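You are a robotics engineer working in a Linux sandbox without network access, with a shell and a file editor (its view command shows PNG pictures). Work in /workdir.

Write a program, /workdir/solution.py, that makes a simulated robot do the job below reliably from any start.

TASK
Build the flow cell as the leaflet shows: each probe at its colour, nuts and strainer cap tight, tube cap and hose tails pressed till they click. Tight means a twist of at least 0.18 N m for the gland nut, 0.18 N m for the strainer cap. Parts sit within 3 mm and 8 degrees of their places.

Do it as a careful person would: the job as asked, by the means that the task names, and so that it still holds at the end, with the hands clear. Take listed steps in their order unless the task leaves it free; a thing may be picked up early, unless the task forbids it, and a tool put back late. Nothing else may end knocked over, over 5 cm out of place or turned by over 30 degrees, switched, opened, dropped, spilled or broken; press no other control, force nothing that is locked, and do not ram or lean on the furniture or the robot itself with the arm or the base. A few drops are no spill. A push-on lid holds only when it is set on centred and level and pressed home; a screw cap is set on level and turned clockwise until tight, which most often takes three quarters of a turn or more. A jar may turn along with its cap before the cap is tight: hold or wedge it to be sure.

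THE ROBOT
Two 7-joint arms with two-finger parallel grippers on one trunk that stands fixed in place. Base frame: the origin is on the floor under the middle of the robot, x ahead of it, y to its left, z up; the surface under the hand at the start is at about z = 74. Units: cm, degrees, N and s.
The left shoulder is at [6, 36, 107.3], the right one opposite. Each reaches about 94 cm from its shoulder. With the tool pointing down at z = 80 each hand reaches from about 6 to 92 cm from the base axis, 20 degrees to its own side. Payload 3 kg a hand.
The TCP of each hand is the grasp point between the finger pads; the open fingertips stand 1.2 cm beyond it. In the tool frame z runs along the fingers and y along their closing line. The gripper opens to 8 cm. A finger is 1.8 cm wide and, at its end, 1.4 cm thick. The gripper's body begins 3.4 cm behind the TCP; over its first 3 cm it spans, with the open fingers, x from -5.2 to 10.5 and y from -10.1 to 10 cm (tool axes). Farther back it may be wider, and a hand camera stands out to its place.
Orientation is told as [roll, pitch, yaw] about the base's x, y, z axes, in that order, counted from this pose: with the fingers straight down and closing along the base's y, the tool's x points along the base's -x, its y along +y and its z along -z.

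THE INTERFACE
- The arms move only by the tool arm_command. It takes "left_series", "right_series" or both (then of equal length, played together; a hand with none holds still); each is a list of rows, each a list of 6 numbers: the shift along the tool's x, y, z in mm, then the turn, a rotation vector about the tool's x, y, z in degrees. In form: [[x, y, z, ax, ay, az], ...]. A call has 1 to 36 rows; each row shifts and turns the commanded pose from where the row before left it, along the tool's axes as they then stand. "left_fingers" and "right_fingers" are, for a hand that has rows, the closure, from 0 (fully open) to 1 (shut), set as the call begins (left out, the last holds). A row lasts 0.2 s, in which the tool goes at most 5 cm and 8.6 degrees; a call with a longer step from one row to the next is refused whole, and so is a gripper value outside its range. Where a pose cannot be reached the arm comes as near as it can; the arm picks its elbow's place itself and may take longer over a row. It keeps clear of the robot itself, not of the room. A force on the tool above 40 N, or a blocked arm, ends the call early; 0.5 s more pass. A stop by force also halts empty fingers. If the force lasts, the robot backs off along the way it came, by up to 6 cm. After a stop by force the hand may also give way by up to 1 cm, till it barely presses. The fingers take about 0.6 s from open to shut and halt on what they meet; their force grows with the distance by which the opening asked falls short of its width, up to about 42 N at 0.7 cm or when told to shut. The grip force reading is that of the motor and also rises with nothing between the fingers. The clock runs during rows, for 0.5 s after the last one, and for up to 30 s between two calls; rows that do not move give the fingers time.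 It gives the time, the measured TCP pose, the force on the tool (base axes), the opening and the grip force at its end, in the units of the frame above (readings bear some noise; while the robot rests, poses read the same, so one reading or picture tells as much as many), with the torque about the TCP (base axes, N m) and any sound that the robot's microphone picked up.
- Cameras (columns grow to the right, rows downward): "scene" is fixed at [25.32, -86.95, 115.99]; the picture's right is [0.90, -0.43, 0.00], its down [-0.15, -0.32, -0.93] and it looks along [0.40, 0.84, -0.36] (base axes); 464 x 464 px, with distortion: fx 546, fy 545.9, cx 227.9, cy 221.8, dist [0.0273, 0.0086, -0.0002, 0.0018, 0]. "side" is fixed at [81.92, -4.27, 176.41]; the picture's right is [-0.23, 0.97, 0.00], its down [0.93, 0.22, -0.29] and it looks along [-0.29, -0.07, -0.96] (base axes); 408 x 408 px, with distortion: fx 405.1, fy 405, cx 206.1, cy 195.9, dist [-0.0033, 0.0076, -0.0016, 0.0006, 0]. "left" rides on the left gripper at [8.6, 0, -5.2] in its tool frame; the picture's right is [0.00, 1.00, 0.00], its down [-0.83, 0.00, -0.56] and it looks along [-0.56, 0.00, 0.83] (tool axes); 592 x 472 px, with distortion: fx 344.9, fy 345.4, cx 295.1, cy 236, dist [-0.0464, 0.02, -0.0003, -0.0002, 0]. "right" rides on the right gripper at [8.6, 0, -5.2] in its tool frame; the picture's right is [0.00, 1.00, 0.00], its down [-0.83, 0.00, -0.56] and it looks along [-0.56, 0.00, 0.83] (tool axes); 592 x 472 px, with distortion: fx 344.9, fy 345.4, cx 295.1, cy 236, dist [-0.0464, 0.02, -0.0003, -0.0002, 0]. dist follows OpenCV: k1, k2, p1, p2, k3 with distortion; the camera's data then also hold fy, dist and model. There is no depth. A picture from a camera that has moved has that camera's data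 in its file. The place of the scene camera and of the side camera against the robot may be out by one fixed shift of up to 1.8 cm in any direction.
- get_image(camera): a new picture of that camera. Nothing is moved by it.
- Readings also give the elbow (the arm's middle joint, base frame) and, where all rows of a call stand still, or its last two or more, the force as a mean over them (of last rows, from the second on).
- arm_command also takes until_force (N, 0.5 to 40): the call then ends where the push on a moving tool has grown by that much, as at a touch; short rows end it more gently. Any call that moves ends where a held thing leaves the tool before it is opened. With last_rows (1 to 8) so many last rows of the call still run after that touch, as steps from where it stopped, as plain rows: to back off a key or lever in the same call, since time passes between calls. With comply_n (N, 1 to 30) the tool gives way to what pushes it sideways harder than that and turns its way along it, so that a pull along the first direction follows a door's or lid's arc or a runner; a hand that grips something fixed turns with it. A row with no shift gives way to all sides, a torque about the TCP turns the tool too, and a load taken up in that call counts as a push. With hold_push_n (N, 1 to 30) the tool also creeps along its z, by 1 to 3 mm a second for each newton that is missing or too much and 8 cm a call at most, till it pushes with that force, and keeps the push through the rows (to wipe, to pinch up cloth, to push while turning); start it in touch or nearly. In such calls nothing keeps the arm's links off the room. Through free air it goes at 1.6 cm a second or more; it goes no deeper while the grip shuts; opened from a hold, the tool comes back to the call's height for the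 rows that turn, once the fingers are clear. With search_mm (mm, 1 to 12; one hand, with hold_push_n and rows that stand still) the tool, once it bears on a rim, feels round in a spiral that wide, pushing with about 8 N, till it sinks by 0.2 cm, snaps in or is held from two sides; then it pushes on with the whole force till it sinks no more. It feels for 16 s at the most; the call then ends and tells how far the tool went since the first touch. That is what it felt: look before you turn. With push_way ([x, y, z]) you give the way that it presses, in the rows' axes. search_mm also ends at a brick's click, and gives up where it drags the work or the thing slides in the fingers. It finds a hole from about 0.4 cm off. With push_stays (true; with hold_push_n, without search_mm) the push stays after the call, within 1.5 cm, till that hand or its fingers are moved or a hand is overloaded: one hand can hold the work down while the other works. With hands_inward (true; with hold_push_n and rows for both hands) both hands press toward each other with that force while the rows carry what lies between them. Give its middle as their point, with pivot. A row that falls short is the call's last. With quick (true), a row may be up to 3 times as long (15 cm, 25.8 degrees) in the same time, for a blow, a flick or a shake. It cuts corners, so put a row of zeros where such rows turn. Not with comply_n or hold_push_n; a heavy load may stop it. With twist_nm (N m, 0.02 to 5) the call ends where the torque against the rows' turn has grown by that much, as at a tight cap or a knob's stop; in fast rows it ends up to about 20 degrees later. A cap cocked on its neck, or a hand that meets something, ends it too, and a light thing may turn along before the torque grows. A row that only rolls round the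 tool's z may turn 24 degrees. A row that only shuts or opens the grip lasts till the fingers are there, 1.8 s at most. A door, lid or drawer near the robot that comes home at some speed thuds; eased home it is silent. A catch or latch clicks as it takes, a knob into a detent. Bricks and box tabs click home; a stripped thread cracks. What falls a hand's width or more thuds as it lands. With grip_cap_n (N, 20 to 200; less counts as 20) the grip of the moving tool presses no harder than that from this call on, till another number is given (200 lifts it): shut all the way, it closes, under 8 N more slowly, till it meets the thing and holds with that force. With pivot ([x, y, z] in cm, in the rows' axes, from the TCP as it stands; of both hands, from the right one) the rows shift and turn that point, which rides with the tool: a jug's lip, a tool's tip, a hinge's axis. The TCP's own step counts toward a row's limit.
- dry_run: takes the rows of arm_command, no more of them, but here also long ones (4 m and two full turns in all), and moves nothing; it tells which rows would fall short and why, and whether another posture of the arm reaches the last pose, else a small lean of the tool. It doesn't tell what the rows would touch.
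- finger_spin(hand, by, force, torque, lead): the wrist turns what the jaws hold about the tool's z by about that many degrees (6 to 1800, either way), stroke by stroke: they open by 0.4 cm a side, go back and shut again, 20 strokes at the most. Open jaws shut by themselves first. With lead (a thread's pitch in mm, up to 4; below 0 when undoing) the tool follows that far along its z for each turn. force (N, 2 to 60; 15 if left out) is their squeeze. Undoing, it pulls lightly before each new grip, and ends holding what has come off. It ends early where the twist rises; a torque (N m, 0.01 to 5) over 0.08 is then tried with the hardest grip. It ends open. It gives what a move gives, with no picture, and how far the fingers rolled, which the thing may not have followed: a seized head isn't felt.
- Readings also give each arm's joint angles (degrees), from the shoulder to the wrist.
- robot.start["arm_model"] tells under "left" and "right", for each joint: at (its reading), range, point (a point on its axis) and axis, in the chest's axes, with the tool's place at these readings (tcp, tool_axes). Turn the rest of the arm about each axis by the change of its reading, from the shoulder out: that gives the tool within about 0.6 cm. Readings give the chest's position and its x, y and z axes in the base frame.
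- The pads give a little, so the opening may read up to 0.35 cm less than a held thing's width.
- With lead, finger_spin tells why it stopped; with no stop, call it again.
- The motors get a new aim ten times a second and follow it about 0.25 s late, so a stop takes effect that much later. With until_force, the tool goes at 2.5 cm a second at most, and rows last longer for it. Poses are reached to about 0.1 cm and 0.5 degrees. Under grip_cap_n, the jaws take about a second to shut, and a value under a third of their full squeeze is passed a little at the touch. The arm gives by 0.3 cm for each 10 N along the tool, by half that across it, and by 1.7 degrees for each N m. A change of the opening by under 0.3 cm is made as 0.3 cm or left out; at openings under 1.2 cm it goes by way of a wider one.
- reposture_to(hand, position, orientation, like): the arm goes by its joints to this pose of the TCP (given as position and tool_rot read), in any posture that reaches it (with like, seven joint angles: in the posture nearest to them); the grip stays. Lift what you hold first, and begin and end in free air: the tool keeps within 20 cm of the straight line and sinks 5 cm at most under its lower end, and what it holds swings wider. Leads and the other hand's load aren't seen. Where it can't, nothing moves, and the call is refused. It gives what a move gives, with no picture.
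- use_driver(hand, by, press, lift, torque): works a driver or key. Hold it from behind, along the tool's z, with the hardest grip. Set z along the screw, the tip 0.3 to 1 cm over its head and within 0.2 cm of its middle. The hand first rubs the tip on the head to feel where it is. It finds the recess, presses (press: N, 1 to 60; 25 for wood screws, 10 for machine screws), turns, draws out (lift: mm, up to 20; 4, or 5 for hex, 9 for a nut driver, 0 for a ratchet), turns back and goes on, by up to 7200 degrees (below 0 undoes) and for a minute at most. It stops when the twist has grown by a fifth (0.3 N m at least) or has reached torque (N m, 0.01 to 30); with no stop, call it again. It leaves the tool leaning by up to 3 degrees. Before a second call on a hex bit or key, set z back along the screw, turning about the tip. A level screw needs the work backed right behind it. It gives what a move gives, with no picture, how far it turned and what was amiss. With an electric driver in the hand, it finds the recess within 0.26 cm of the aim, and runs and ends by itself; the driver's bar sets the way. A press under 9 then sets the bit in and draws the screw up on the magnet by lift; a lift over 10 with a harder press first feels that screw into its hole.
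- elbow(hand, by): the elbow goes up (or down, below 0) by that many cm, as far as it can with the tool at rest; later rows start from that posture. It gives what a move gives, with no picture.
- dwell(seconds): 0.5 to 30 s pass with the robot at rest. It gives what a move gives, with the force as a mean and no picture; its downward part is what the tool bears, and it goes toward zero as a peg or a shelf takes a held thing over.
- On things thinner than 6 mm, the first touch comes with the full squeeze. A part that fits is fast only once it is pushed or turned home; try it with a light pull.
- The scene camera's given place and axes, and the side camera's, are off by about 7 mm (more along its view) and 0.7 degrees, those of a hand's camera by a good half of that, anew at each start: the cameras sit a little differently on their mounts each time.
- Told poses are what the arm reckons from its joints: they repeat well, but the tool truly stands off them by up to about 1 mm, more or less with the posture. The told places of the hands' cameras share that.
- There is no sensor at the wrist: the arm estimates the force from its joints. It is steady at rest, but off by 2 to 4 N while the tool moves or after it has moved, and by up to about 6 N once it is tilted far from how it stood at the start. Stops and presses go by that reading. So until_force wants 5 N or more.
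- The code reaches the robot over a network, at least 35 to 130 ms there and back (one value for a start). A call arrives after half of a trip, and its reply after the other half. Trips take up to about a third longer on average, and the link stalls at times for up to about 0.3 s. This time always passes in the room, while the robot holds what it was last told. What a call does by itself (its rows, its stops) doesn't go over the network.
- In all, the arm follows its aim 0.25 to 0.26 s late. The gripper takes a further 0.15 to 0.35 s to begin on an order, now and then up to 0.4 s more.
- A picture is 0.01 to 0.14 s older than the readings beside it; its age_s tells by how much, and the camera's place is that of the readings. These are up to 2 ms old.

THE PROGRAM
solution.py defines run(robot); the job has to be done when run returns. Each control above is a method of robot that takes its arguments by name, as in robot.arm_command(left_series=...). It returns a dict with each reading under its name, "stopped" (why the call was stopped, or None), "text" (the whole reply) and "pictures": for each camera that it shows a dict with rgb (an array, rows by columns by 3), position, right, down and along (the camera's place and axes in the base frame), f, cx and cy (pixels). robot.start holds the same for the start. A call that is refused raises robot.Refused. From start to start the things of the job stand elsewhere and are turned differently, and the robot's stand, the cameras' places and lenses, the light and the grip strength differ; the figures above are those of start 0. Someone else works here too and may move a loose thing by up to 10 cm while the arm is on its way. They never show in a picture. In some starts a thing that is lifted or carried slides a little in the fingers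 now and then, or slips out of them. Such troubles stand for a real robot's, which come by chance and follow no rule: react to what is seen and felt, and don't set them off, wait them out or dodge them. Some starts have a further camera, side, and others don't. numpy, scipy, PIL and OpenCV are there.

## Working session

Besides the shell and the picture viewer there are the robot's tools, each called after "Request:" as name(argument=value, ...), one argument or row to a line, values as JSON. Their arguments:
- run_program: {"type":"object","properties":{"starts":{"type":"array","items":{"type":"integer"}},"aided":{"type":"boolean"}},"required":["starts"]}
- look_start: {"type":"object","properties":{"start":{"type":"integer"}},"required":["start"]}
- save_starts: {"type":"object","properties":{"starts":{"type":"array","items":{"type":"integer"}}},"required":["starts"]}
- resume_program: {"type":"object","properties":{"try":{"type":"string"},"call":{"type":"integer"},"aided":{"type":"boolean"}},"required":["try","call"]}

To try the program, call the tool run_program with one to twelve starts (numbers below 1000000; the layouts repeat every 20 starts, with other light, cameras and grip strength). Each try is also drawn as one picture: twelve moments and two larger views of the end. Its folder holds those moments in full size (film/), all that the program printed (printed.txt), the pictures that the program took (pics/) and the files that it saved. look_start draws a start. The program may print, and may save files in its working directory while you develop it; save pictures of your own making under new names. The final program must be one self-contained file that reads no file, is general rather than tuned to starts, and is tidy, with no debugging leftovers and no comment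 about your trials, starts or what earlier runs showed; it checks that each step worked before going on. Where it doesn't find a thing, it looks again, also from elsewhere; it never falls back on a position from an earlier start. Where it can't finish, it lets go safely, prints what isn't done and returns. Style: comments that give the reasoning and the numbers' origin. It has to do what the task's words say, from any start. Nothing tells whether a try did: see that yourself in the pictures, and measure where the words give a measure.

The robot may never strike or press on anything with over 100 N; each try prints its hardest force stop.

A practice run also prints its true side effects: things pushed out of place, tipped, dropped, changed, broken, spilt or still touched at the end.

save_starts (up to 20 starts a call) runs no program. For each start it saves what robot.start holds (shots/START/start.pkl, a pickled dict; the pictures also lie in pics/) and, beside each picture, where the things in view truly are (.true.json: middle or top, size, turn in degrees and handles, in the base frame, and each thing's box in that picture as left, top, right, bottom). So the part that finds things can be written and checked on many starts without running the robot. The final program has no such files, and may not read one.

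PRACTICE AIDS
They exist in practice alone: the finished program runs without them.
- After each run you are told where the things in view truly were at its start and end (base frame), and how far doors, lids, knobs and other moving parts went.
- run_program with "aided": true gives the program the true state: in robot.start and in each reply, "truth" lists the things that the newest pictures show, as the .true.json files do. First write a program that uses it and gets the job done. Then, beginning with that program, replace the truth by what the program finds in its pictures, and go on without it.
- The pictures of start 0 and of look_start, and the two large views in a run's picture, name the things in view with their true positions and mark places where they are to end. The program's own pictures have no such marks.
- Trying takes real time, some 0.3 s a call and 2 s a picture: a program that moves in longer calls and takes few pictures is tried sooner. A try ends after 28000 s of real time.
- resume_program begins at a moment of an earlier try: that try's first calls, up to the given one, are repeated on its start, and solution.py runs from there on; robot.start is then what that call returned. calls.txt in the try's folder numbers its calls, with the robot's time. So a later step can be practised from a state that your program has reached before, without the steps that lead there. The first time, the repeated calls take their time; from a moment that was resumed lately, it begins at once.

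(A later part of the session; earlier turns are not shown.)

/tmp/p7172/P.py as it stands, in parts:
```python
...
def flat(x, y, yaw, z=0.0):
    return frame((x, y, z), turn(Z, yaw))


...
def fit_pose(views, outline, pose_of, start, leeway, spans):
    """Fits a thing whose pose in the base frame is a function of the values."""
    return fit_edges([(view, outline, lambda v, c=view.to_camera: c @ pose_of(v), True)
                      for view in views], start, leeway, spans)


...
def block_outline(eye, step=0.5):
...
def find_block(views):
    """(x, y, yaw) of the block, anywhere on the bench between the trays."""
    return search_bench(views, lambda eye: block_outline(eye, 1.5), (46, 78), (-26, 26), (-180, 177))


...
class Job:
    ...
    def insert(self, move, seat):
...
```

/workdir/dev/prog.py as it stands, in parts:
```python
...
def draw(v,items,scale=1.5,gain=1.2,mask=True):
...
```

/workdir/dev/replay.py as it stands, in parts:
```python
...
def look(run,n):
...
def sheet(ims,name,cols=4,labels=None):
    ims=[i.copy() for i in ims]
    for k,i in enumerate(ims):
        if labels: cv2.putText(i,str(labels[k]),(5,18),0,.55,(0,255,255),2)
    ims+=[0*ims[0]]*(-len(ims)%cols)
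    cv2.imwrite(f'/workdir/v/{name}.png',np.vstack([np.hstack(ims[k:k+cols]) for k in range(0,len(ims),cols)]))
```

Request:
run_program(
  starts=[100,101,106,108,110,111,112,113,114,115,116,117],
)

```text
start 100: the simulator could not run this start; take another

start 101: the program ran to its end; ended at 938 s after 529 calls; force stops 0; side effects: none; picture: runs/014_start101/film.png
truly, at the start (base frame, cm): flow cell block middle [65.9, 3.2, 76.9], turned 79.0 degrees; probe seal middle [49.2, 45.9, 74.8], turned 51.0 degrees; acidity probe middle [69.0, 33.1, 78.9], turned -87.0 degrees; probe seal middle [53.3, 37.7, 75.3], turned -150.0 degrees; oxygen probe middle [69.4, 26.1, 78.9], turned -87.0 degrees; probe seal middle [56.2, 25.4, 75.3], turned -87.0 degrees; conductivity probe middle [68.6, 40.1, 78.9], turned -87.0 degrees; strainer screen middle [72.1, -31.5, 77.2], turned 103.0 degrees; sight tube middle [70.5, -26.6, 79.3], turned -86.0 degrees; meter float middle [62.4, -35.7, 75.4], turned -177.0 degrees; gland nut middle [59.0, 41.5, 75.8], turned 98.0 degrees; gland nut middle [62.4, 32.7, 75.8], turned -87.0 degrees; gland nut middle [61.0, 25.0, 75.8], turned 78.0 degrees; strainer cap middle [60.7, -19.5, 76.1], turned 167.0 degrees; tube cap middle [60.1, -27.5, 75.2], turned -174.0 degrees; hose tail middle [55.3, -16.8, 75.5], turned -133.0 degrees
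truly, at the end (base frame, cm): flow cell block middle [65.9, 3.2, 76.9], turned 79.0 degrees; probe seal middle [66.0, 9.3, 79.9], turned 31.0 degrees; acidity probe middle [63.8, -2.5, 80.9], turned -125.0 degrees; probe seal middle [64.9, 3.4, 79.9], turned 179.0 degrees; oxygen probe middle [64.9, 3.3, 80.9], turned -102.0 degrees; conductivity probe middle [66.0, 9.3, 80.9], turned -119.0 degrees; strainer screen middle [62.6, -8.4, 78.5], turned -167.0 degrees; sight tube middle [67.1, 15.2, 80.6], turned -63.0 degrees; meter float middle [67.1, 15.2, 79.3], turned 161.0 degrees; gland nut middle [63.7, -2.5, 80.2], turned 34.0 degrees; gland nut middle [66.0, 9.3, 80.2], turned -129.0 degrees; gland nut middle [64.9, 3.4, 80.2], turned 47.0 degrees; strainer cap middle [62.6, -8.4, 80.0], turned 171.0 degrees; tube cap middle [67.1, 15.2, 85.2], turned -159.0 degrees; hose tail middle [72.0, 14.2, 78.2], turned -126.0 degrees; hose tail middle [67.5, -9.3, 78.2], turned -30.0 degrees
The flow cell is built.
sim 938s calls 529 cpu 188s

start 106: the program ran to its end; ended at 876 s after 486 calls; force stops 0; side effects: none; picture: runs/014_start106/film.png
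truly, at the start (base frame, cm): flow cell block middle [70.4, 3.0, 76.9], turned -90.0 degrees; probe seal middle [61.7, 23.7, 75.3], turned 125.0 degrees; acidity probe middle [73.1, 33.0, 78.9], turned -90.0 degrees; probe seal middle [59.5, 46.4, 74.8], turned 20.0 degrees; oxygen probe middle [73.1, 26.0, 78.9], turned -90.0 degrees; probe seal middle [61.9, 19.6, 74.8], turned -88.0 degrees; conductivity probe middle [73.1, 40.0, 78.9], turned -90.0 degrees; strainer screen middle [57.4, -16.4, 77.2], turned -46.0 degrees; sight tube middle [73.1, -27.0, 79.3], turned -90.0 degrees; meter float middle [73.2, -33.2, 75.4], turned 161.0 degrees; gland nut middle [66.5, 40.0, 75.8], turned -90.0 degrees; gland nut middle [68.8, 33.0, 75.8], turned -94.0 degrees; gland nut middle [66.5, 26.0, 75.8], turned -90.0 degrees; strainer cap middle [70.7, -20.4, 76.1], turned -105.0 degrees; tube cap middle [65.9, -27.0, 75.2], turned 84.0 degrees; hose tail middle [59.9, -20.0, 76.7], turned -90.0 degrees
truly, at the end (base frame, cm): flow cell block middle [70.3, 3.0, 76.9], turned -90.0 degrees; probe seal middle [71.4, 9.0, 79.9], turned 110.0 degrees; acidity probe middle [71.4, 9.0, 80.9], turned -113.0 degrees; probe seal middle [71.4, -3.0, 79.9], turned 58.0 degrees; oxygen probe middle [71.4, 3.0, 80.9], turned -105.0 degrees; conductivity probe middle [71.4, -3.0, 80.9], turned -122.0 degrees; strainer screen middle [71.3, 15.1, 78.5], turned -26.0 degrees; sight tube middle [71.4, -9.0, 80.6], turned -78.0 degrees; meter float middle [71.3, -9.0, 79.3], turned -176.0 degrees; gland nut middle [71.3, 9.0, 80.2], turned -140.0 degrees; gland nut middle [71.4, -3.0, 80.2], turned -136.0 degrees; gland nut middle [71.3, 3.0, 80.2], turned -123.0 degrees; strainer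 cap middle [71.3, 15.0, 80.0], turned -129.0 degrees; tube cap middle [71.4, -9.0, 85.2], turned 110.0 degrees; hose tail middle [66.3, 15.0, 78.2], turned -65.0 degrees; hose tail middle [66.4, -9.0, 78.2], turned -135.0 degrees
The flow cell is built.
sim 876s calls 486 cpu 180s

start 108: the program ran to its end; ended at 946 s after 507 calls; force stops 0; side effects: none; picture: runs/014_start108/film.png
truly, at the start (base frame, cm): flow cell block middle [59.5, -4.6, 76.9], turned -143.0 degrees; probe seal middle [56.7, 28.1, 75.3], turned 74.0 degrees; acidity probe middle [67.5, 22.7, 78.9], turned -93.0 degrees; probe seal middle [51.8, 27.3, 75.3], turned 137.0 degrees; oxygen probe middle [67.2, 15.7, 78.9], turned -93.0 degrees; probe seal middle [56.2, 31.8, 75.3], turned 40.0 degrees; conductivity probe middle [67.9, 29.7, 78.9], turned -93.0 degrees; strainer screen middle [69.1, -32.8, 77.2], turned 81.0 degrees; sight tube middle [66.3, -36.7, 79.3], turned -97.0 degrees; meter float middle [51.0, -31.5, 75.4], turned -74.0 degrees; gland nut middle [61.3, 30.1, 75.8], turned -93.0 degrees; gland nut middle [60.9, 23.1, 75.8], turned -93.0 degrees; gland nut middle [59.3, 13.1, 75.8], turned 25.0 degrees; strainer cap middle [60.9, -29.0, 76.1], turned -17.0 degrees; tube cap middle [57.6, -40.2, 75.2], turned -131.0 degrees; hose tail middle [52.5, -23.8, 75.5], turned -45.0 degrees
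truly, at the end (base frame, cm): flow cell block middle [59.5, -4.6, 76.9], turned -143.0 degrees; probe seal middle [64.9, -1.8, 79.9], turned 44.0 degrees; acidity probe middle [64.9, -1.8, 80.9], turned -123.0 degrees; probe seal middle [60.1, -5.4, 79.9], turned 107.0 degrees; oxygen probe middle [60.1, -5.5, 80.9], turned -117.0 degrees; probe seal middle [55.3, -9.0, 79.9], turned 3.0 degrees; conductivity probe middle [55.3, -8.9, 80.9], turned -132.0 degrees; strainer screen middle [69.7, 1.8, 78.5], turned 109.0 degrees; sight tube middle [50.5, -12.6, 80.6], turned -76.0 degrees; meter float middle [50.5, -12.5, 79.3], turned -60.0 degrees; gland nut middle [55.3, -9.0, 80.2], turned -144.0 degrees; gland nut middle [60.1, -5.4, 80.2], turned -143.0 degrees; gland nut middle [64.9, -1.8, 80.2], turned -9.0 degrees; strainer cap middle [69.7, 1.8, 80.0], turned 20.0 degrees; tube cap middle [50.5, -12.6, 85.2], turned -102.0 degrees; hose tail middle [66.7, 5.8, 78.2], turned -29.0 degrees
The flow cell is built.
sim 946s calls 507 cpu 200s

start 110: the program ran to its end; ended at 933 s after 507 calls; force stops 0; side effects: none; picture: runs/014_start110/film.png
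truly, at the start (base frame, cm): flow cell block middle [59.0, 8.5, 76.9], turned 25.0 degrees; probe seal middle [55.1, 42.3, 75.3], turned 11.0 degrees; acidity probe middle [67.9, 36.9, 78.9], turned -90.0 degrees; probe seal middle [52.7, 35.2, 75.3], turned -2.0 degrees; oxygen probe middle [67.8, 29.9, 78.9], turned -90.0 degrees; probe seal middle [55.8, 47.2, 75.3], turned -14.0 degrees; conductivity probe middle [67.9, 43.9, 78.9], turned -90.0 degrees; strainer screen middle [72.2, -28.3, 76.7], turned -65.0 degrees; sight tube middle [65.4, -18.0, 79.3], turned -90.0 degrees; meter float middle [65.5, -23.1, 75.4], turned 76.0 degrees; gland nut middle [63.9, 41.1, 75.8], turned -91.0 degrees; gland nut middle [57.0, 37.7, 75.8], turned -148.0 degrees; gland nut middle [62.8, 28.4, 75.8], turned 89.0 degrees; strainer cap middle [59.3, -9.8, 76.1], turned -48.0 degrees; tube cap middle [56.9, -27.6, 75.2], turned -24.0 degrees; hose tail middle [52.2, -11.1, 76.7], turned -90.0 degrees
truly, at the end (base frame, cm): flow cell block middle [59.0, 8.5, 76.9], turned 25.0 degrees; probe seal middle [53.1, 6.8, 79.9], turned -22.0 degrees; acidity probe middle [53.1, 6.8, 80.9], turned -111.0 degrees; probe seal middle [58.6, 9.4, 79.9], turned -26.0 degrees; oxygen probe middle [58.6, 9.4, 80.9], turned -114.0 degrees; probe seal middle [64.0, 11.9, 79.9], turned -52.0 degrees; conductivity probe middle [64.0, 11.9, 80.9], turned -123.0 degrees; strainer screen middle [47.7, 4.2, 78.5], turned -14.0 degrees; sight tube middle [69.4, 14.5, 80.6], turned -75.0 degrees; meter float middle [69.4, 14.6, 79.3], turned 60.0 degrees; gland nut middle [53.1, 6.8, 80.2], turned -134.0 degrees; gland nut middle [58.5, 9.4, 80.2], turned 159.0 degrees; gland nut middle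 [64.0, 12.0, 80.2], turned 46.0 degrees; strainer cap middle [47.7, 4.2, 80.0], turned -78.0 degrees; tube cap middle [69.4, 14.5, 85.2], turned -69.0 degrees; hose tail middle [49.8, -0.3, 78.2], turned -60.0 degrees
The flow cell is built.
sim 933s calls 507 cpu 173s

start 111: the program ran to its end; ended at 962 s after 529 calls; force stops 0; side effects: none; picture: runs/014_start111/film.png
truly, at the start (base frame, cm): flow cell block middle [53.8, -6.8, 76.9], turned -108.0 degrees; probe seal middle [73.4, 10.1, 74.8], turned -60.0 degrees; acidity probe middle [68.1, 23.0, 78.9], turned -90.0 degrees; probe seal middle [50.3, 36.2, 74.8], turned -130.0 degrees; oxygen probe middle [68.1, 16.0, 78.9], turned -90.0 degrees; probe seal middle [70.8, 19.3, 75.3], turned 102.0 degrees; conductivity probe middle [68.1, 30.0, 78.9], turned -90.0 degrees; strainer screen middle [67.0, -43.7, 77.2], turned 64.0 degrees; sight tube middle [68.1, -37.0, 79.3], turned -90.0 degrees; meter float middle [73.4, -24.5, 74.9], turned -56.0 degrees; gland nut middle [56.7, 32.3, 75.8], turned -4.0 degrees; gland nut middle [58.6, 22.3, 75.8], turned 123.0 degrees; gland nut middle [59.7, 15.0, 75.8], turned -169.0 degrees; strainer cap middle [65.9, -30.4, 76.1], turned 156.0 degrees; tube cap middle [61.5, -45.3, 75.2], turned -74.0 degrees; hose tail middle [54.0, -28.4, 75.4], turned 131.0 degrees
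truly, at the end (base frame, cm): flow cell block middle [53.8, -6.8, 76.9], turned -108.0 degrees; probe seal middle [56.6, -1.4, 79.9], turned -105.0 degrees; acidity probe middle [56.6, -1.4, 80.9], turned -119.0 degrees; probe seal middle [54.7, -7.0, 79.9], turned -163.0 degrees; oxygen probe middle [54.7, -7.0, 80.9], turned -111.0 degrees; probe seal middle [52.9, -12.8, 79.9], turned 25.0 degrees; conductivity probe middle [53.0, -12.8, 80.9], turned -130.0 degrees; strainer screen middle [58.5, 4.3, 78.5], turned 169.0 degrees; sight tube middle [51.0, -18.5, 80.6], turned -68.0 degrees; meter float middle [51.1, -18.4, 79.3], turned -88.0 degrees; gland nut middle [52.9, -12.8, 80.2], turned -57.0 degrees; gland nut middle [54.7, -7.1, 80.2], turned 85.0 degrees; gland nut middle [56.6, -1.4, 80.2], turned 155.0 degrees; strainer cap middle [58.5, 4.3, 80.0], turned -130.0 degrees; tube cap middle [51.0, -18.5, 85.2], turned -90.0 degrees; hose tail middle [53.7, 5.9, 78.2], turned 120.0 degrees
The flow cell is built.
sim 962s calls 529 cpu 172s

start 112: the program ran to its end; ended at 991 s after 527 calls; force stops 0; side effects: none; picture: runs/014_start112/film.png
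truly, at the start (base frame, cm): flow cell block middle [67.7, -6.8, 76.9], turned -93.0 degrees; probe seal middle [73.1, 20.9, 74.8], turned -116.0 degrees; acidity probe middle [68.1, 23.0, 78.9], turned -90.0 degrees; probe seal middle [50.1, 32.6, 74.8], turned -98.0 degrees; oxygen probe middle [68.1, 16.0, 78.9], turned -90.0 degrees; probe seal middle [73.3, 12.8, 74.8], turned -126.0 degrees; conductivity probe middle [68.1, 30.0, 78.9], turned -90.0 degrees; strainer screen middle [66.6, -32.4, 77.2], turned 27.0 degrees; sight tube middle [67.6, -36.5, 79.3], turned -94.0 degrees; meter float middle [55.7, -46.5, 75.4], turned -165.0 degrees; gland nut middle [64.1, 27.8, 75.8], turned 2.0 degrees; gland nut middle [61.5, 23.0, 75.8], turned -90.0 degrees; gland nut middle [57.8, 15.4, 75.8], turned -15.0 degrees; strainer cap middle [58.8, -32.5, 76.1], turned -95.0 degrees; tube cap middle [65.6, -42.6, 75.2], turned 130.0 degrees; hose tail middle [49.6, -29.0, 74.9], turned 176.0 degrees
truly, at the end (base frame, cm): flow cell block middle [67.7, -6.7, 76.9], turned -93.0 degrees; probe seal middle [68.4, -12.8, 79.9], turned -1.0 degrees; acidity probe middle [69.0, -0.9, 80.9], turned -103.0 degrees; probe seal middle [69.0, -0.9, 79.9], turned -144.0 degrees; oxygen probe middle [68.7, -6.9, 80.9], turned -114.0 degrees; probe seal middle [68.7, -6.8, 79.9], turned 74.0 degrees; conductivity probe middle [68.4, -12.9, 80.9], turned -113.0 degrees; strainer screen middle [69.3, 5.2, 78.5], turned 87.0 degrees; sight tube middle [68.1, -18.8, 80.6], turned -86.0 degrees; meter float middle [68.2, -18.8, 79.3], turned -144.0 degrees; gland nut middle [68.7, -6.8, 80.2], turned -83.0 degrees; gland nut middle [68.4, -12.8, 80.2], turned -94.0 degrees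; gland nut middle [69.0, -0.8, 80.2], turned -35.0 degrees; strainer cap middle [69.3, 5.2, 80.0], turned -77.0 degrees; tube cap middle [68.1, -18.8, 85.2], turned 145.0 degrees; hose tail middle [63.1, -18.5, 78.2], turned -50.0 degrees
The flow cell is built.
sim 992s calls 527 cpu 184s

start 113: the simulator could not run this start; take another

start 114: the program ran to its end; ended at 953 s after 522 calls; force stops 0; side effects: none; picture: runs/014_start114/film.png
truly, at the start (base frame, cm): flow cell block middle [61.1, -5.9, 76.9], turned -133.0 degrees; probe seal middle [49.8, 27.1, 74.8], turned -175.0 degrees; acidity probe middle [69.5, 23.2, 78.9], turned -88.0 degrees; probe seal middle [57.9, 30.5, 75.3], turned -94.0 degrees; oxygen probe middle [69.7, 16.2, 78.9], turned -88.0 degrees; probe seal middle [51.6, 17.2, 74.8], turned 83.0 degrees; conductivity probe middle [69.4, 30.2, 78.9], turned -88.0 degrees; strainer screen middle [68.6, -42.8, 77.2], turned 98.0 degrees; sight tube middle [67.8, -38.9, 79.3], turned -104.0 degrees; meter float middle [70.5, -35.9, 75.4], turned 149.0 degrees; gland nut middle [63.4, 31.3, 75.8], turned 101.0 degrees; gland nut middle [62.9, 23.1, 75.8], turned -88.0 degrees; gland nut middle [63.1, 16.1, 75.8], turned -88.0 degrees; strainer cap middle [58.8, -34.8, 76.1], turned 127.0 degrees; tube cap middle [63.1, -43.2, 75.2], turned 150.0 degrees; hose tail middle [50.0, -23.9, 74.9], turned -82.0 degrees
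truly, at the end (base frame, cm): flow cell block middle [61.1, -5.9, 76.9], turned -133.0 degrees; probe seal middle [61.9, -6.5, 79.9], turned 156.0 degrees; acidity probe middle [66.0, -2.2, 80.9], turned -103.0 degrees; probe seal middle [66.0, -2.2, 79.9], turned -110.0 degrees; oxygen probe middle [61.9, -6.6, 80.9], turned -112.0 degrees; probe seal middle [57.8, -10.9, 79.9], turned 18.0 degrees; conductivity probe middle [57.8, -10.9, 80.9], turned -128.0 degrees; strainer screen middle [70.1, 2.3, 78.5], turned 75.0 degrees; sight tube middle [53.8, -15.3, 80.6], turned -74.0 degrees; meter float middle [53.8, -15.4, 79.3], turned 164.0 degrees; gland nut middle [57.8, -10.9, 80.2], turned 40.0 degrees; gland nut middle [65.9, -2.1, 80.2], turned -140.0 degrees; gland nut middle [61.9, -6.5, 80.2], turned -116.0 degrees; strainer cap middle [70.0, 2.3, 80.0], turned 129.0 degrees; tube cap middle [53.8, -15.3, 85.2], turned 180.0 degrees; hose tail middle [66.4, 5.7, 78.2], turned 134.0 degrees
At the nut at probe port 2: the nut is no longer where it was
The flow cell is built.
sim 952s calls 522 cpu 178s

start 115: the simulator could not run this start; take another

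start 116: the program ran to its end; ended at 1133 s after 602 calls; force stops 0; side effects: none; picture: runs/014_start116/film.png
truly, at the start (base frame, cm): flow cell block middle [59.8, 3.7, 76.9], turned -173.0 degrees; probe seal middle [70.5, 43.8, 75.3], turned -56.0 degrees; acidity probe middle [68.1, 33.0, 78.9], turned -90.0 degrees; probe seal middle [73.4, 32.0, 74.8], turned 147.0 degrees; oxygen probe middle [68.1, 26.0, 78.9], turned -90.0 degrees; probe seal middle [49.8, 40.8, 74.8], turned 112.0 degrees; conductivity probe middle [68.1, 40.0, 78.9], turned -90.0 degrees; strainer screen middle [56.6, -25.4, 77.2], turned 27.0 degrees; sight tube middle [66.7, -27.8, 79.3], turned -91.0 degrees; meter float middle [53.2, -38.5, 75.4], turned 180.0 degrees; gland nut middle [62.8, 39.6, 75.8], turned -74.0 degrees; gland nut middle [63.5, 33.3, 75.8], turned 28.0 degrees; gland nut middle [61.2, 24.5, 75.8], turned 35.0 degrees; strainer cap middle [61.5, -24.7, 76.1], turned -119.0 degrees; tube cap middle [64.5, -36.5, 75.2], turned 100.0 degrees; hose tail middle [58.3, -13.8, 74.9], turned -86.0 degrees
truly, at the end (base frame, cm): flow cell block middle [59.8, 3.7, 76.9], turned -173.0 degrees; probe seal middle [59.9, 2.7, 79.9], turned -131.0 degrees; acidity probe middle [65.8, 3.4, 80.9], turned -120.0 degrees; probe seal middle [53.9, 2.0, 79.9], turned 71.0 degrees; oxygen probe middle [59.9, 2.6, 80.9], turned -105.0 degrees; probe seal middle [65.8, 3.4, 79.9], turned 62.0 degrees; conductivity probe middle [53.9, 1.9, 80.9], turned -137.0 degrees; strainer screen middle [71.8, 4.0, 78.5], turned 42.0 degrees; sight tube middle [48.0, 1.3, 80.6], turned -60.0 degrees; meter float middle [48.1, 1.3, 79.3], turned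 124.0 degrees; gland nut middle [65.8, 3.4, 80.2], turned -132.0 degrees; gland nut middle [53.9, 2.0, 80.2], turned -30.0 degrees; gland nut middle [59.9, 2.7, 80.2], turned 6.0 degrees; strainer cap middle [71.8, 4.1, 80.0], turned 156.0 degrees; tube cap middle [48.0, 1.3, 85.2], turned 94.0 degrees; hose tail middle [47.4, 6.3, 78.2], turned 123.0 degrees
At the nut at probe port 3: it is not seen to be down after 1117 degrees
At the float at the sight port: the float is no longer where it was
The flow cell is built.
sim 1133s calls 602 cpu 239s

start 117: the simulator could not run this start; take another
```

```bash
cd /workdir; cp -r src /workdir/src_014; ls runs | tail -14; ls runs/014_start100 runs/014_start101 | head -30; for s in 101 106 108 110 111 112 114 116; do echo == $s; grep -c snap runs/014_start$s/log.txt; grep -E '!!|OUT-OF|reposture|elbow' runs/014_start$s/log.txt | cut -c1-200; done
```

```text
013_start76
013_start77
014_start100
014_start101
014_start106
014_start108
014_start110
014_start111
014_start112
014_start113
014_start114
014_start115
014_start116
014_start117
runs/014_start100:
log.txt
look0003.pk
look0005.pk
look0007.pk
look0009.pk
look0012.pk
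look0014.pk
look0016.pk
look0018.pk
look0020.pk
look0022.pk
look0024.pk
look0027.pk
look0029.pk
look0031.pk
pics
printed.txt
solution.py

runs/014_start101:
calls.txt
film
film.png
log.txt
look0003.pk
look0005.pk
look0007.pk
look0009.pk
look0012.pk
== 101
3
 487  864.8     reposture_to
 509  909.2     reposture_to
== 106
3
 486  876.1     reposture_to
== 108
3
 461  866.6     reposture_to
 483  910.8     reposture_to
== 110
3
 507  933.1     reposture_to
== 111
3
 470  862.4     reposture_to
 489  892.4     reposture_to
== 112
3
 505  955.5     reposture_to
 527  991.5     reposture_to
== 114
3
 201  369.7 !! fetch the nut is no longer where it was
 461  852.3     reposture_to
== 116
3
 317  598.4 !! tighten it is not seen to be down after 1117 degrees
 428  790.8 !! fetch the float is no longer where it was
```

View /workdir/runs/014_start116/film.png

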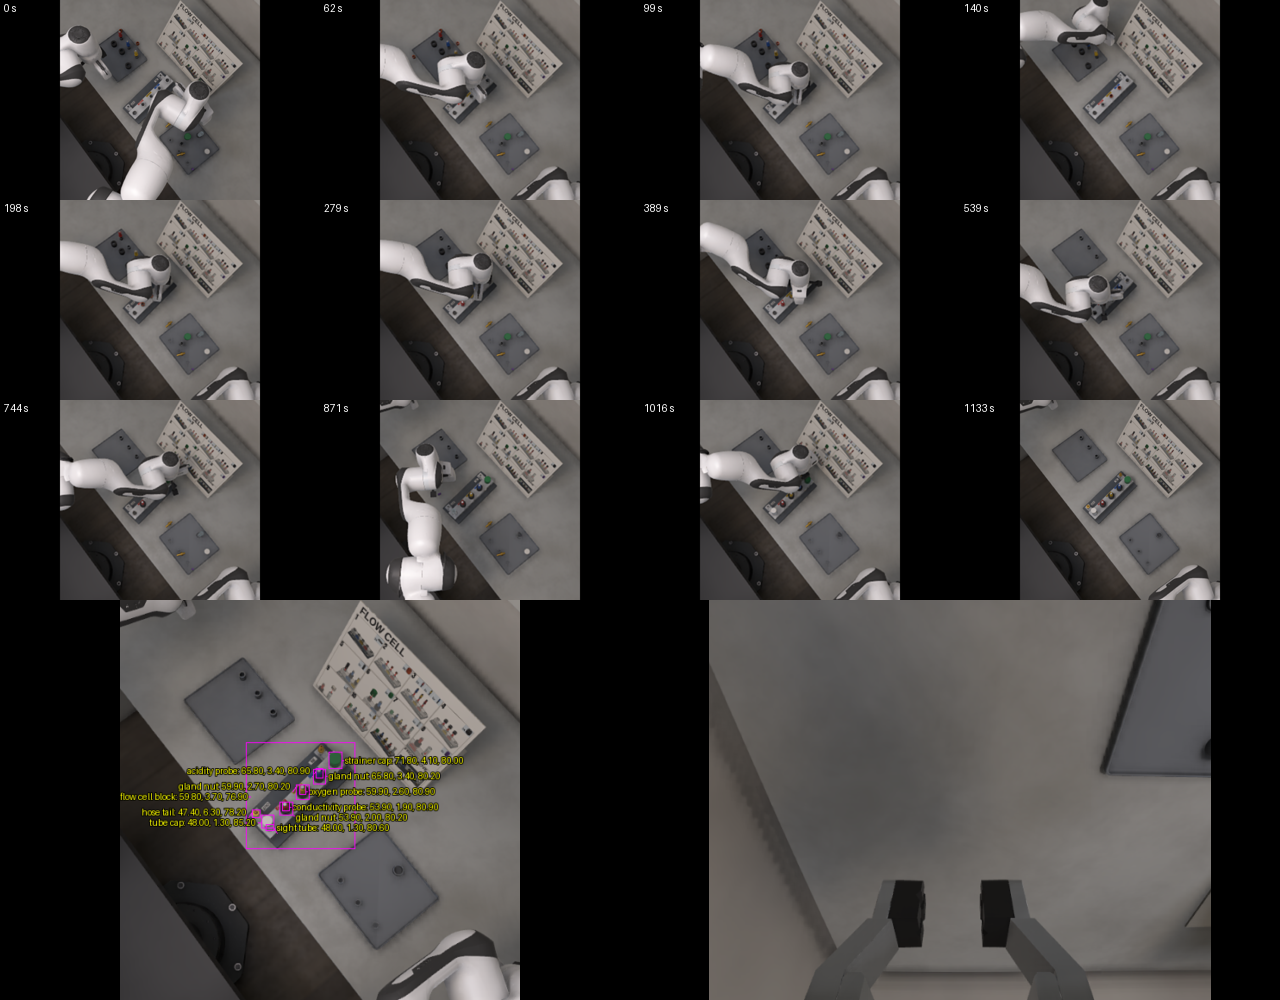

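```bash
cd /workdir && for s in 100 113 115 117; do echo == $s; tail -4 runs/014_start$s/log.txt | cut -c1-220; cat runs/014_start$s/printed.txt | tail -5; ls -la --time-style=full-iso runs/014_start$s/log.txt; ls runs/014_start$s/pics | tail -2; done; free -m; cat /sys/fs/cgroup/memory.max /sys/fs/cgroup/memory.peak /sys/fs/cgroup/memory.events 2>/dev/null; df -h /workdir | tail -1; nproc
```

```text
== 100
  31   65.3   = find_leaflet fit[78.22 -5.28 -0.86] sh0.83
  31   65.3   = find_tray fit[61.43 22.89  0.18] sh0.57
  31   65.3   = find_tray fit[ 63.53 -38.63 -10.18] sh0.69
  31   65.3   = label_colours blue yellow red
-rw-r--r-- 1 agent agent 3311 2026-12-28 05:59:34.898133625 +0000 runs/014_start100/log.txt
038_left.json
038_left.png
== 113
  31   67.1   = find_leaflet fit[84.18 16.64  3.93] sh0.91
  31   67.1   = find_tray fit[66.67 43.06  0.05] sh0.65
  31   67.1   = find_tray fit[ 66.61 -16.9    0.03] sh0.62
  31   67.1   = label_colours blue yellow red
-rw-r--r-- 1 agent agent 3263 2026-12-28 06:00:43.190136121 +0000 runs/014_start113/log.txt
039_left.json
039_left.png
== 115
  31   68.6   = find_leaflet fit[88.15  3.17 -6.84] sh0.90
  31   68.6   = find_tray fit[68.43 28.98 -2.76] sh0.62
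  31   68.6   = find_tray fit[ 68.65 -30.02 -12.97] sh0.55
  31   68.6   = label_colours blue yellow red
-rw-r--r-- 1 agent agent 3255 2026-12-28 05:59:05.905552163 +0000 runs/014_start115/log.txt
039_left.json
039_left.png
== 117
  31   80.9   = calibrate [ 8.89  0.14 -5.4 ] fit[46.75 26.5  36.22 -0.08  0.14 -0.1  -0.27 -0.72 -0.12 -0.05] sh0.22
  31   80.9   = find_block fit[58.28 -0.33  2.65] sh0.75
  31   80.9   = calibrate [ 8.79  0.14 -5.55] fit[58.39 -0.56  2.63 -0.06  0.14  0.07 -0.33  0.29 -0.12 -0.04] sh0.91
  31   80.9   = find_leaflet fit[ 80.46 -11.89   2.31] sh0.55
-rw-r--r-- 1 agent agent 3453 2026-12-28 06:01:21.930137537 +0000 runs/014_start117/log.txt
039_left.json
039_left.png
               total        used        free      shared  buff/cache   available
Mem:            3984         361        3611          13         237        3622
Swap:              0           0           0
/dev/vda        252G  4.0G   78G   5% /
2
```

```bash
cd /workdir && ls runs/014_start117/pics | tr '\n' ' '; python3 - <<'EOF'
import sys; sys.path.insert(0,'dev')
from replay import *
R='014_start117'
ims=[];L=[]
for n in (3,7,9,16,18,20,22,24,27,29,31,14):
    v=look(R,n); ims.append(draw(v,[],0.75,1.0,mask=False)); L.append(n)
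sheet(ims,'a',4,L)
EOF
```

```text
000_left.json 000_left.png 000_right.json 000_right.png 000_scene.json 000_scene.png 000_side.json 000_side.png 003_left.json 003_left.png 006_left.json 006_left.png 008_left.json 008_left.png 011_left.json 011_left.png 015_right.json 015_right.png 017_right.json 017_right.png 020_right.json 020_right.png 022_right.json 022_right.png 025_right.json 025_right.png 027_right.json 027_right.png 030_right.json 030_right.png 034_left.json 034_left.png 037_left.json 037_left.png 039_left.json 039_left.png 
```

View /workdir/v/a.png

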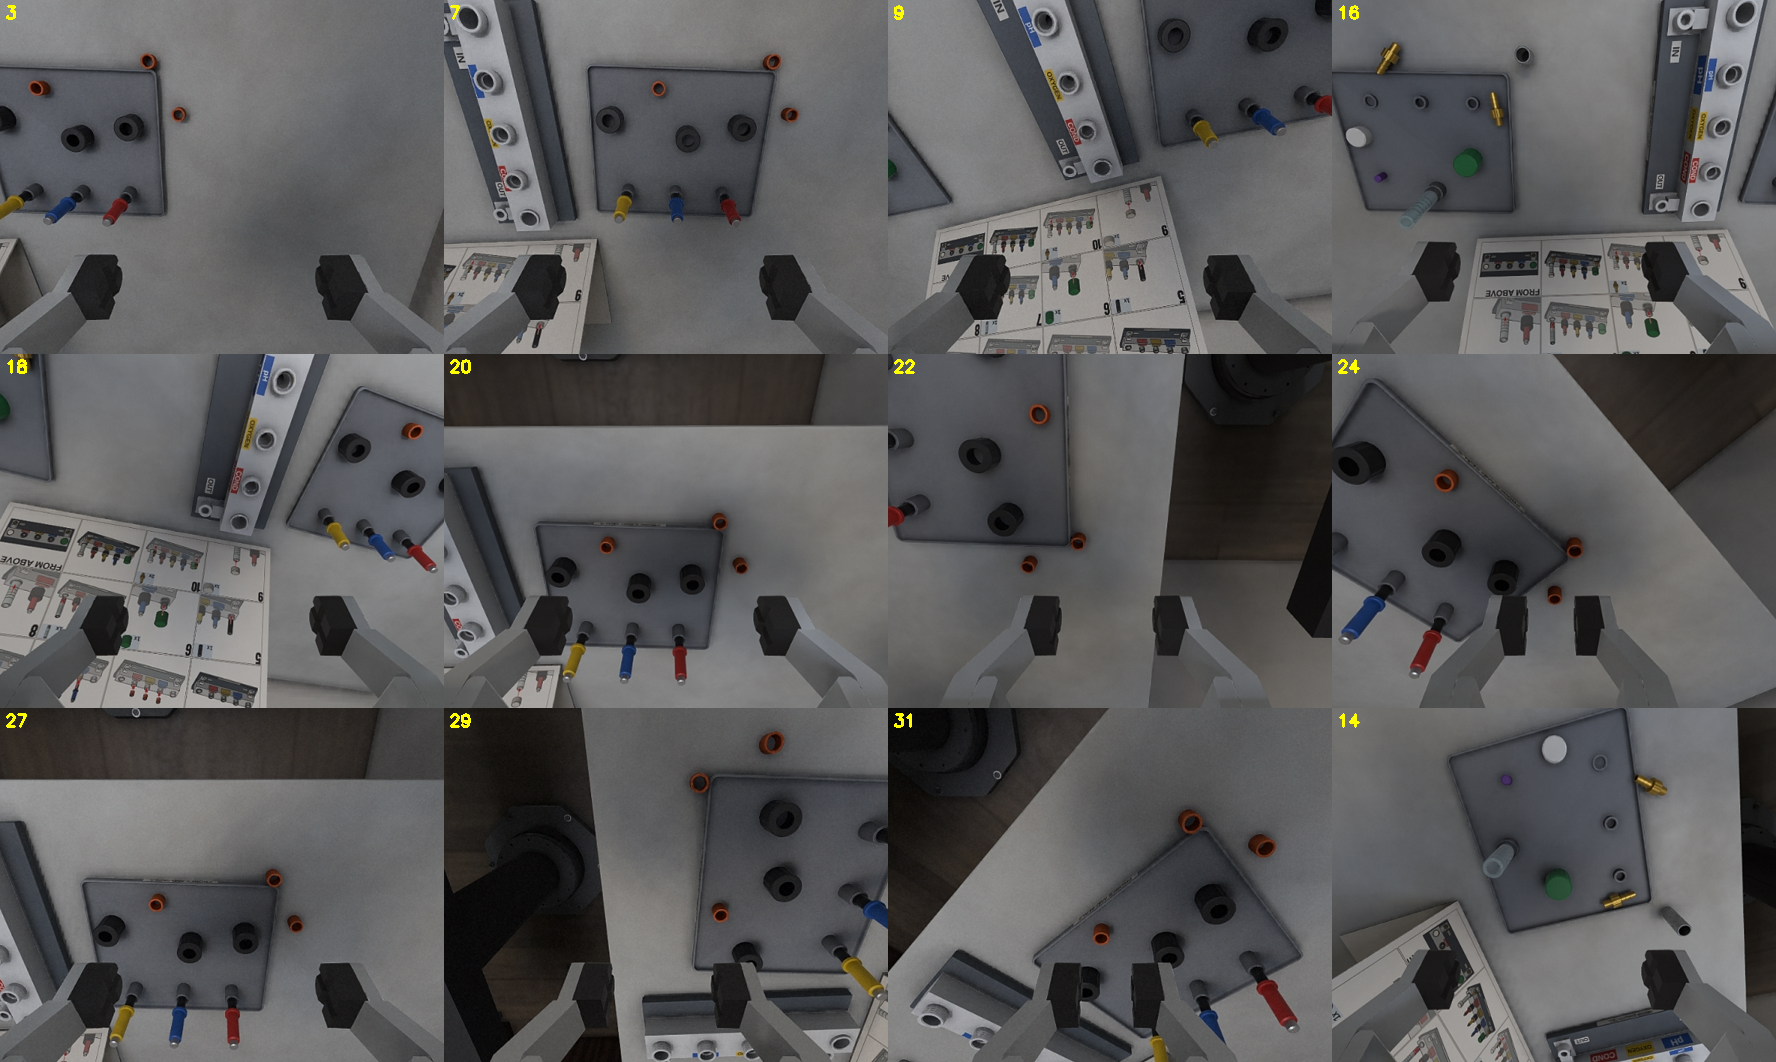

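```bash
cd /workdir && cat > dev/t32.py <<'EOF'
from replay import *
R='014_start117'
V={n:look(R,n) for n in (7,9,16,18)}
for ns in ((7,9,16,18),(7,9),(16,18),(7,),(16,)):
    vs=[V[n] for n in ns]; t0=time.time(); f=find_block(vs)
    g=fit_pose(vs,lambda e:block_outline(e,1.5),lambda v:flat(*v),(58.4,-.4,2.5),(.5,.5,2),(10,8,6,4,3,2))
    print(ns,f.values,f'{f.share:.2f} {f.seen:.0f} ev {f.evidence:.0f}  {time.time()-t0:.1f}s | at truth',g.values,f'{g.share:.2f} {g.seen:.0f} ev {g.evidence:.0f}')
ims=[draw(v,[(block_outline,flat(58.4,-.45,2.6))],1.3,1.0) for v in V.values()]
sheet(ims,'a',2,list(V))
EOF
python3 dev/t32.py; for s in 100 101 106 108 110 111 112 113 114 115 116; do echo $s $(grep -E '= (find_block|calibrate|find_leaflet)' runs/014_start$s/log.txt | sed 's/.*= //' | sed 's/calibrate \[[^]]*\]/cal/' | tr -s ' '); done
```

```text
(7, 9, 16, 18) [46.89 26.72 35.6 ] 0.16 95 ev -23  21.6s | at truth [58.52 -0.57  2.53] 0.35 570 ev -28
(7, 9) [58.54 -0.39  1.64] 0.52 267 ev 32  10.9s | at truth [58.54 -0.39  1.64] 0.52 267 ev 32
(16, 18) [47.21 20.84 20.77] 0.27 23 ev -3  9.9s | at truth [58.17 -0.83  2.38] 0.22 300 ev -55
(7,) [58.48 -0.29  2.25] 0.73 139 ev 46  4.5s | at truth [58.48 -0.3   2.26] 0.73 139 ev 46
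(16,) [52.44 -1.96  2.31] 0.44 119 ev 5  4.5s | at truth [58.49 -0.4   2.62] 0.17 161 ev -38
100 find_leaflet fit[78.56 -5.37 -1.03] sh0.55 find_block fit[ 61.35 -15.45 -175.95] sh0.47 cal fit[ 61.02 -15.56 -175.87 -0.03 -0.07 -0.24 0.27 0.23 -0.11 0.08] sh0.87 cal fit[ 61.07 -15.48 -175.69 -0.13 0.06 0.17 0.09 -0.43 0.03 -0.24] sh0.88 find_leaflet fit[78.22 -5.28 -0.86] sh0.83
101 find_leaflet fit[80.03 13.17 -8.08] sh0.72 find_block fit[65.77 3.21 79.44] sh0.62 cal fit[65.83 3.24 79.09 0.01 -0.02 -0.07 -0.32 -0.11 0.19 0.18] sh0.88 cal fit[65.83 3.18 79.25 -0.03 -0.16 0.14 0.16 0.03 0.1 0.18] sh0.91 find_leaflet fit[80.13 13.14 -8.43] sh0.88
106 find_leaflet fit[80.72 2.44 -3.68] sh0.45 find_block fit[ 69.98 2.79 -90.17] sh0.49 cal fit[ 70.26 3.06 -90. -0.05 0.02 0.09 0.35 -0.31 0.35 -0.21] sh0.89 cal fit[ 70.25 3.1 -90.12 -0.18 0.07 0.44 0.4 -0.35 0.45 0.31] sh0.87 find_leaflet fit[81.41 2.87 -4.48] sh0.84
108 find_leaflet fit[82.8 -6.5 -1.97] sh0.64 find_block fit[ 59.47 -3.98 -142.96] sh0.51 cal fit[ 59.54 -4.5 -142.98 -0.04 -0.66 -0.08 0.06 -0.11 0.22 0.07] sh0.88 cal fit[ 59.47 -4.54 -143. -0.07 -0.05 0.05 0.96 0.06 -0.1 0.24] sh0.90 find_leaflet fit[82.84 -7.05 -2.15] sh0.89
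110 find_leaflet fit[79.27 2.03 0.86] sh0.54 find_block fit[58.78 8.69 25.68] sh0.58 cal fit[58.88 8.41 25.5 -0.02 0.15 0.45 0.12 -0.35 -0.25 -0.6 ] sh0.89 cal fit[58.89 8.5 25.41 -0.07 -0.26 0.19 -0.04 0.04 0.08 0.39] sh0.90 find_leaflet fit[79.45 1.75 0.37] sh0.91
111 find_leaflet fit[ 82.38 -11.82 6.74] sh0.67 find_block fit[ 53.97 -6.4 -108.12] sh0.63 cal fit[ 53.89 -6.68 -108.23 -0.01 -0.3 -0.35 -0.09 -0.51 0.06 -0.16] sh0.88 cal fit[ 53.82 -6.7 -108.07 -0.08 0.16 0.06 -0.36 0.01 -0.06 -0.06] sh0.91 find_leaflet fit[ 82.6 -11.85 6.53] sh0.79
112 find_leaflet fit[ 83.68 -10.34 -2.38] sh0.45 find_block fit[ 67.72 -7.16 -93.54] sh0.41 cal fit[ 67.59 -6.76 -93.06 -0.01 -0.09 0.17 0.34 -0.14 -0.17 0.51] sh0.88 cal fit[ 67.65 -6.87 -93.14 -0.02 0.23 -0.16 0.26 0.02 -0.12 -0.05] sh0.90 find_leaflet fit[ 83.57 -10.25 -1.67] sh0.91
113 find_leaflet fit[84.64 16.44 3.3 ] sh0.57 find_block fit[ 70.31 13.84 -83.29] sh0.48 cal fit[ 70. 13.93 -82.62 -0.03 0.23 -0.04 0.25 0.07 0.04 -0. ] sh0.92 cal fit[ 69.99 13.88 -82.54 -0.07 0. -0.51 0.55 -0.06 0.32 0.01] sh0.89 find_leaflet fit[84.18 16.64 3.93] sh0.91
114 find_leaflet fit[ 79.25 -11.34 -1.91] sh0.54 find_block fit[ 61.41 -5.44 -133.34] sh0.36 cal fit[ 61.29 -5.9 -133.25 -0.04 -0.31 0.06 -0.05 0.06 -0.22 -0.3 ] sh0.86 cal fit[ 61.26 -5.88 -132.93 -0.08 0.13 -0.07 0.41 -0.04 -0.03 -0.23] sh0.89 find_leaflet fit[ 79.29 -11.71 -1.73] sh0.83
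115 find_leaflet fit[88.29 3.45 -6.87] sh0.57 find_block fit[ 65.67 -1.65 -24.13] sh0.42 cal fit[ 65.61 -1.27 -24.2 -0.04 0.4 0.01 -0.1 0.08 -0.11 -0.01] sh0.88 cal fit[ 65.55 -1.35 -24.24 -0.11 -0.22 0.11 -0.62 -0.38 0.12 0.45] sh0.86 find_leaflet fit[88.15 3.17 -6.84] sh0.90
116 find_leaflet fit[82.18 4.58 1.74] sh0.65 find_block fit[ 59.47 3.14 -173.15] sh0.47 cal fit[ 59.81 3.68 -173.42 -0.05 0.34 0.06 -0.92 -0.28 -0.22 0.44] sh0.87 cal fit[ 59.77 3.66 -173.03 -0.06 0.18 -0.1 0.23 -0.47 0.45 -0.28] sh0.82 find_leaflet fit[82.74 5.04 1.91] sh0.77
```

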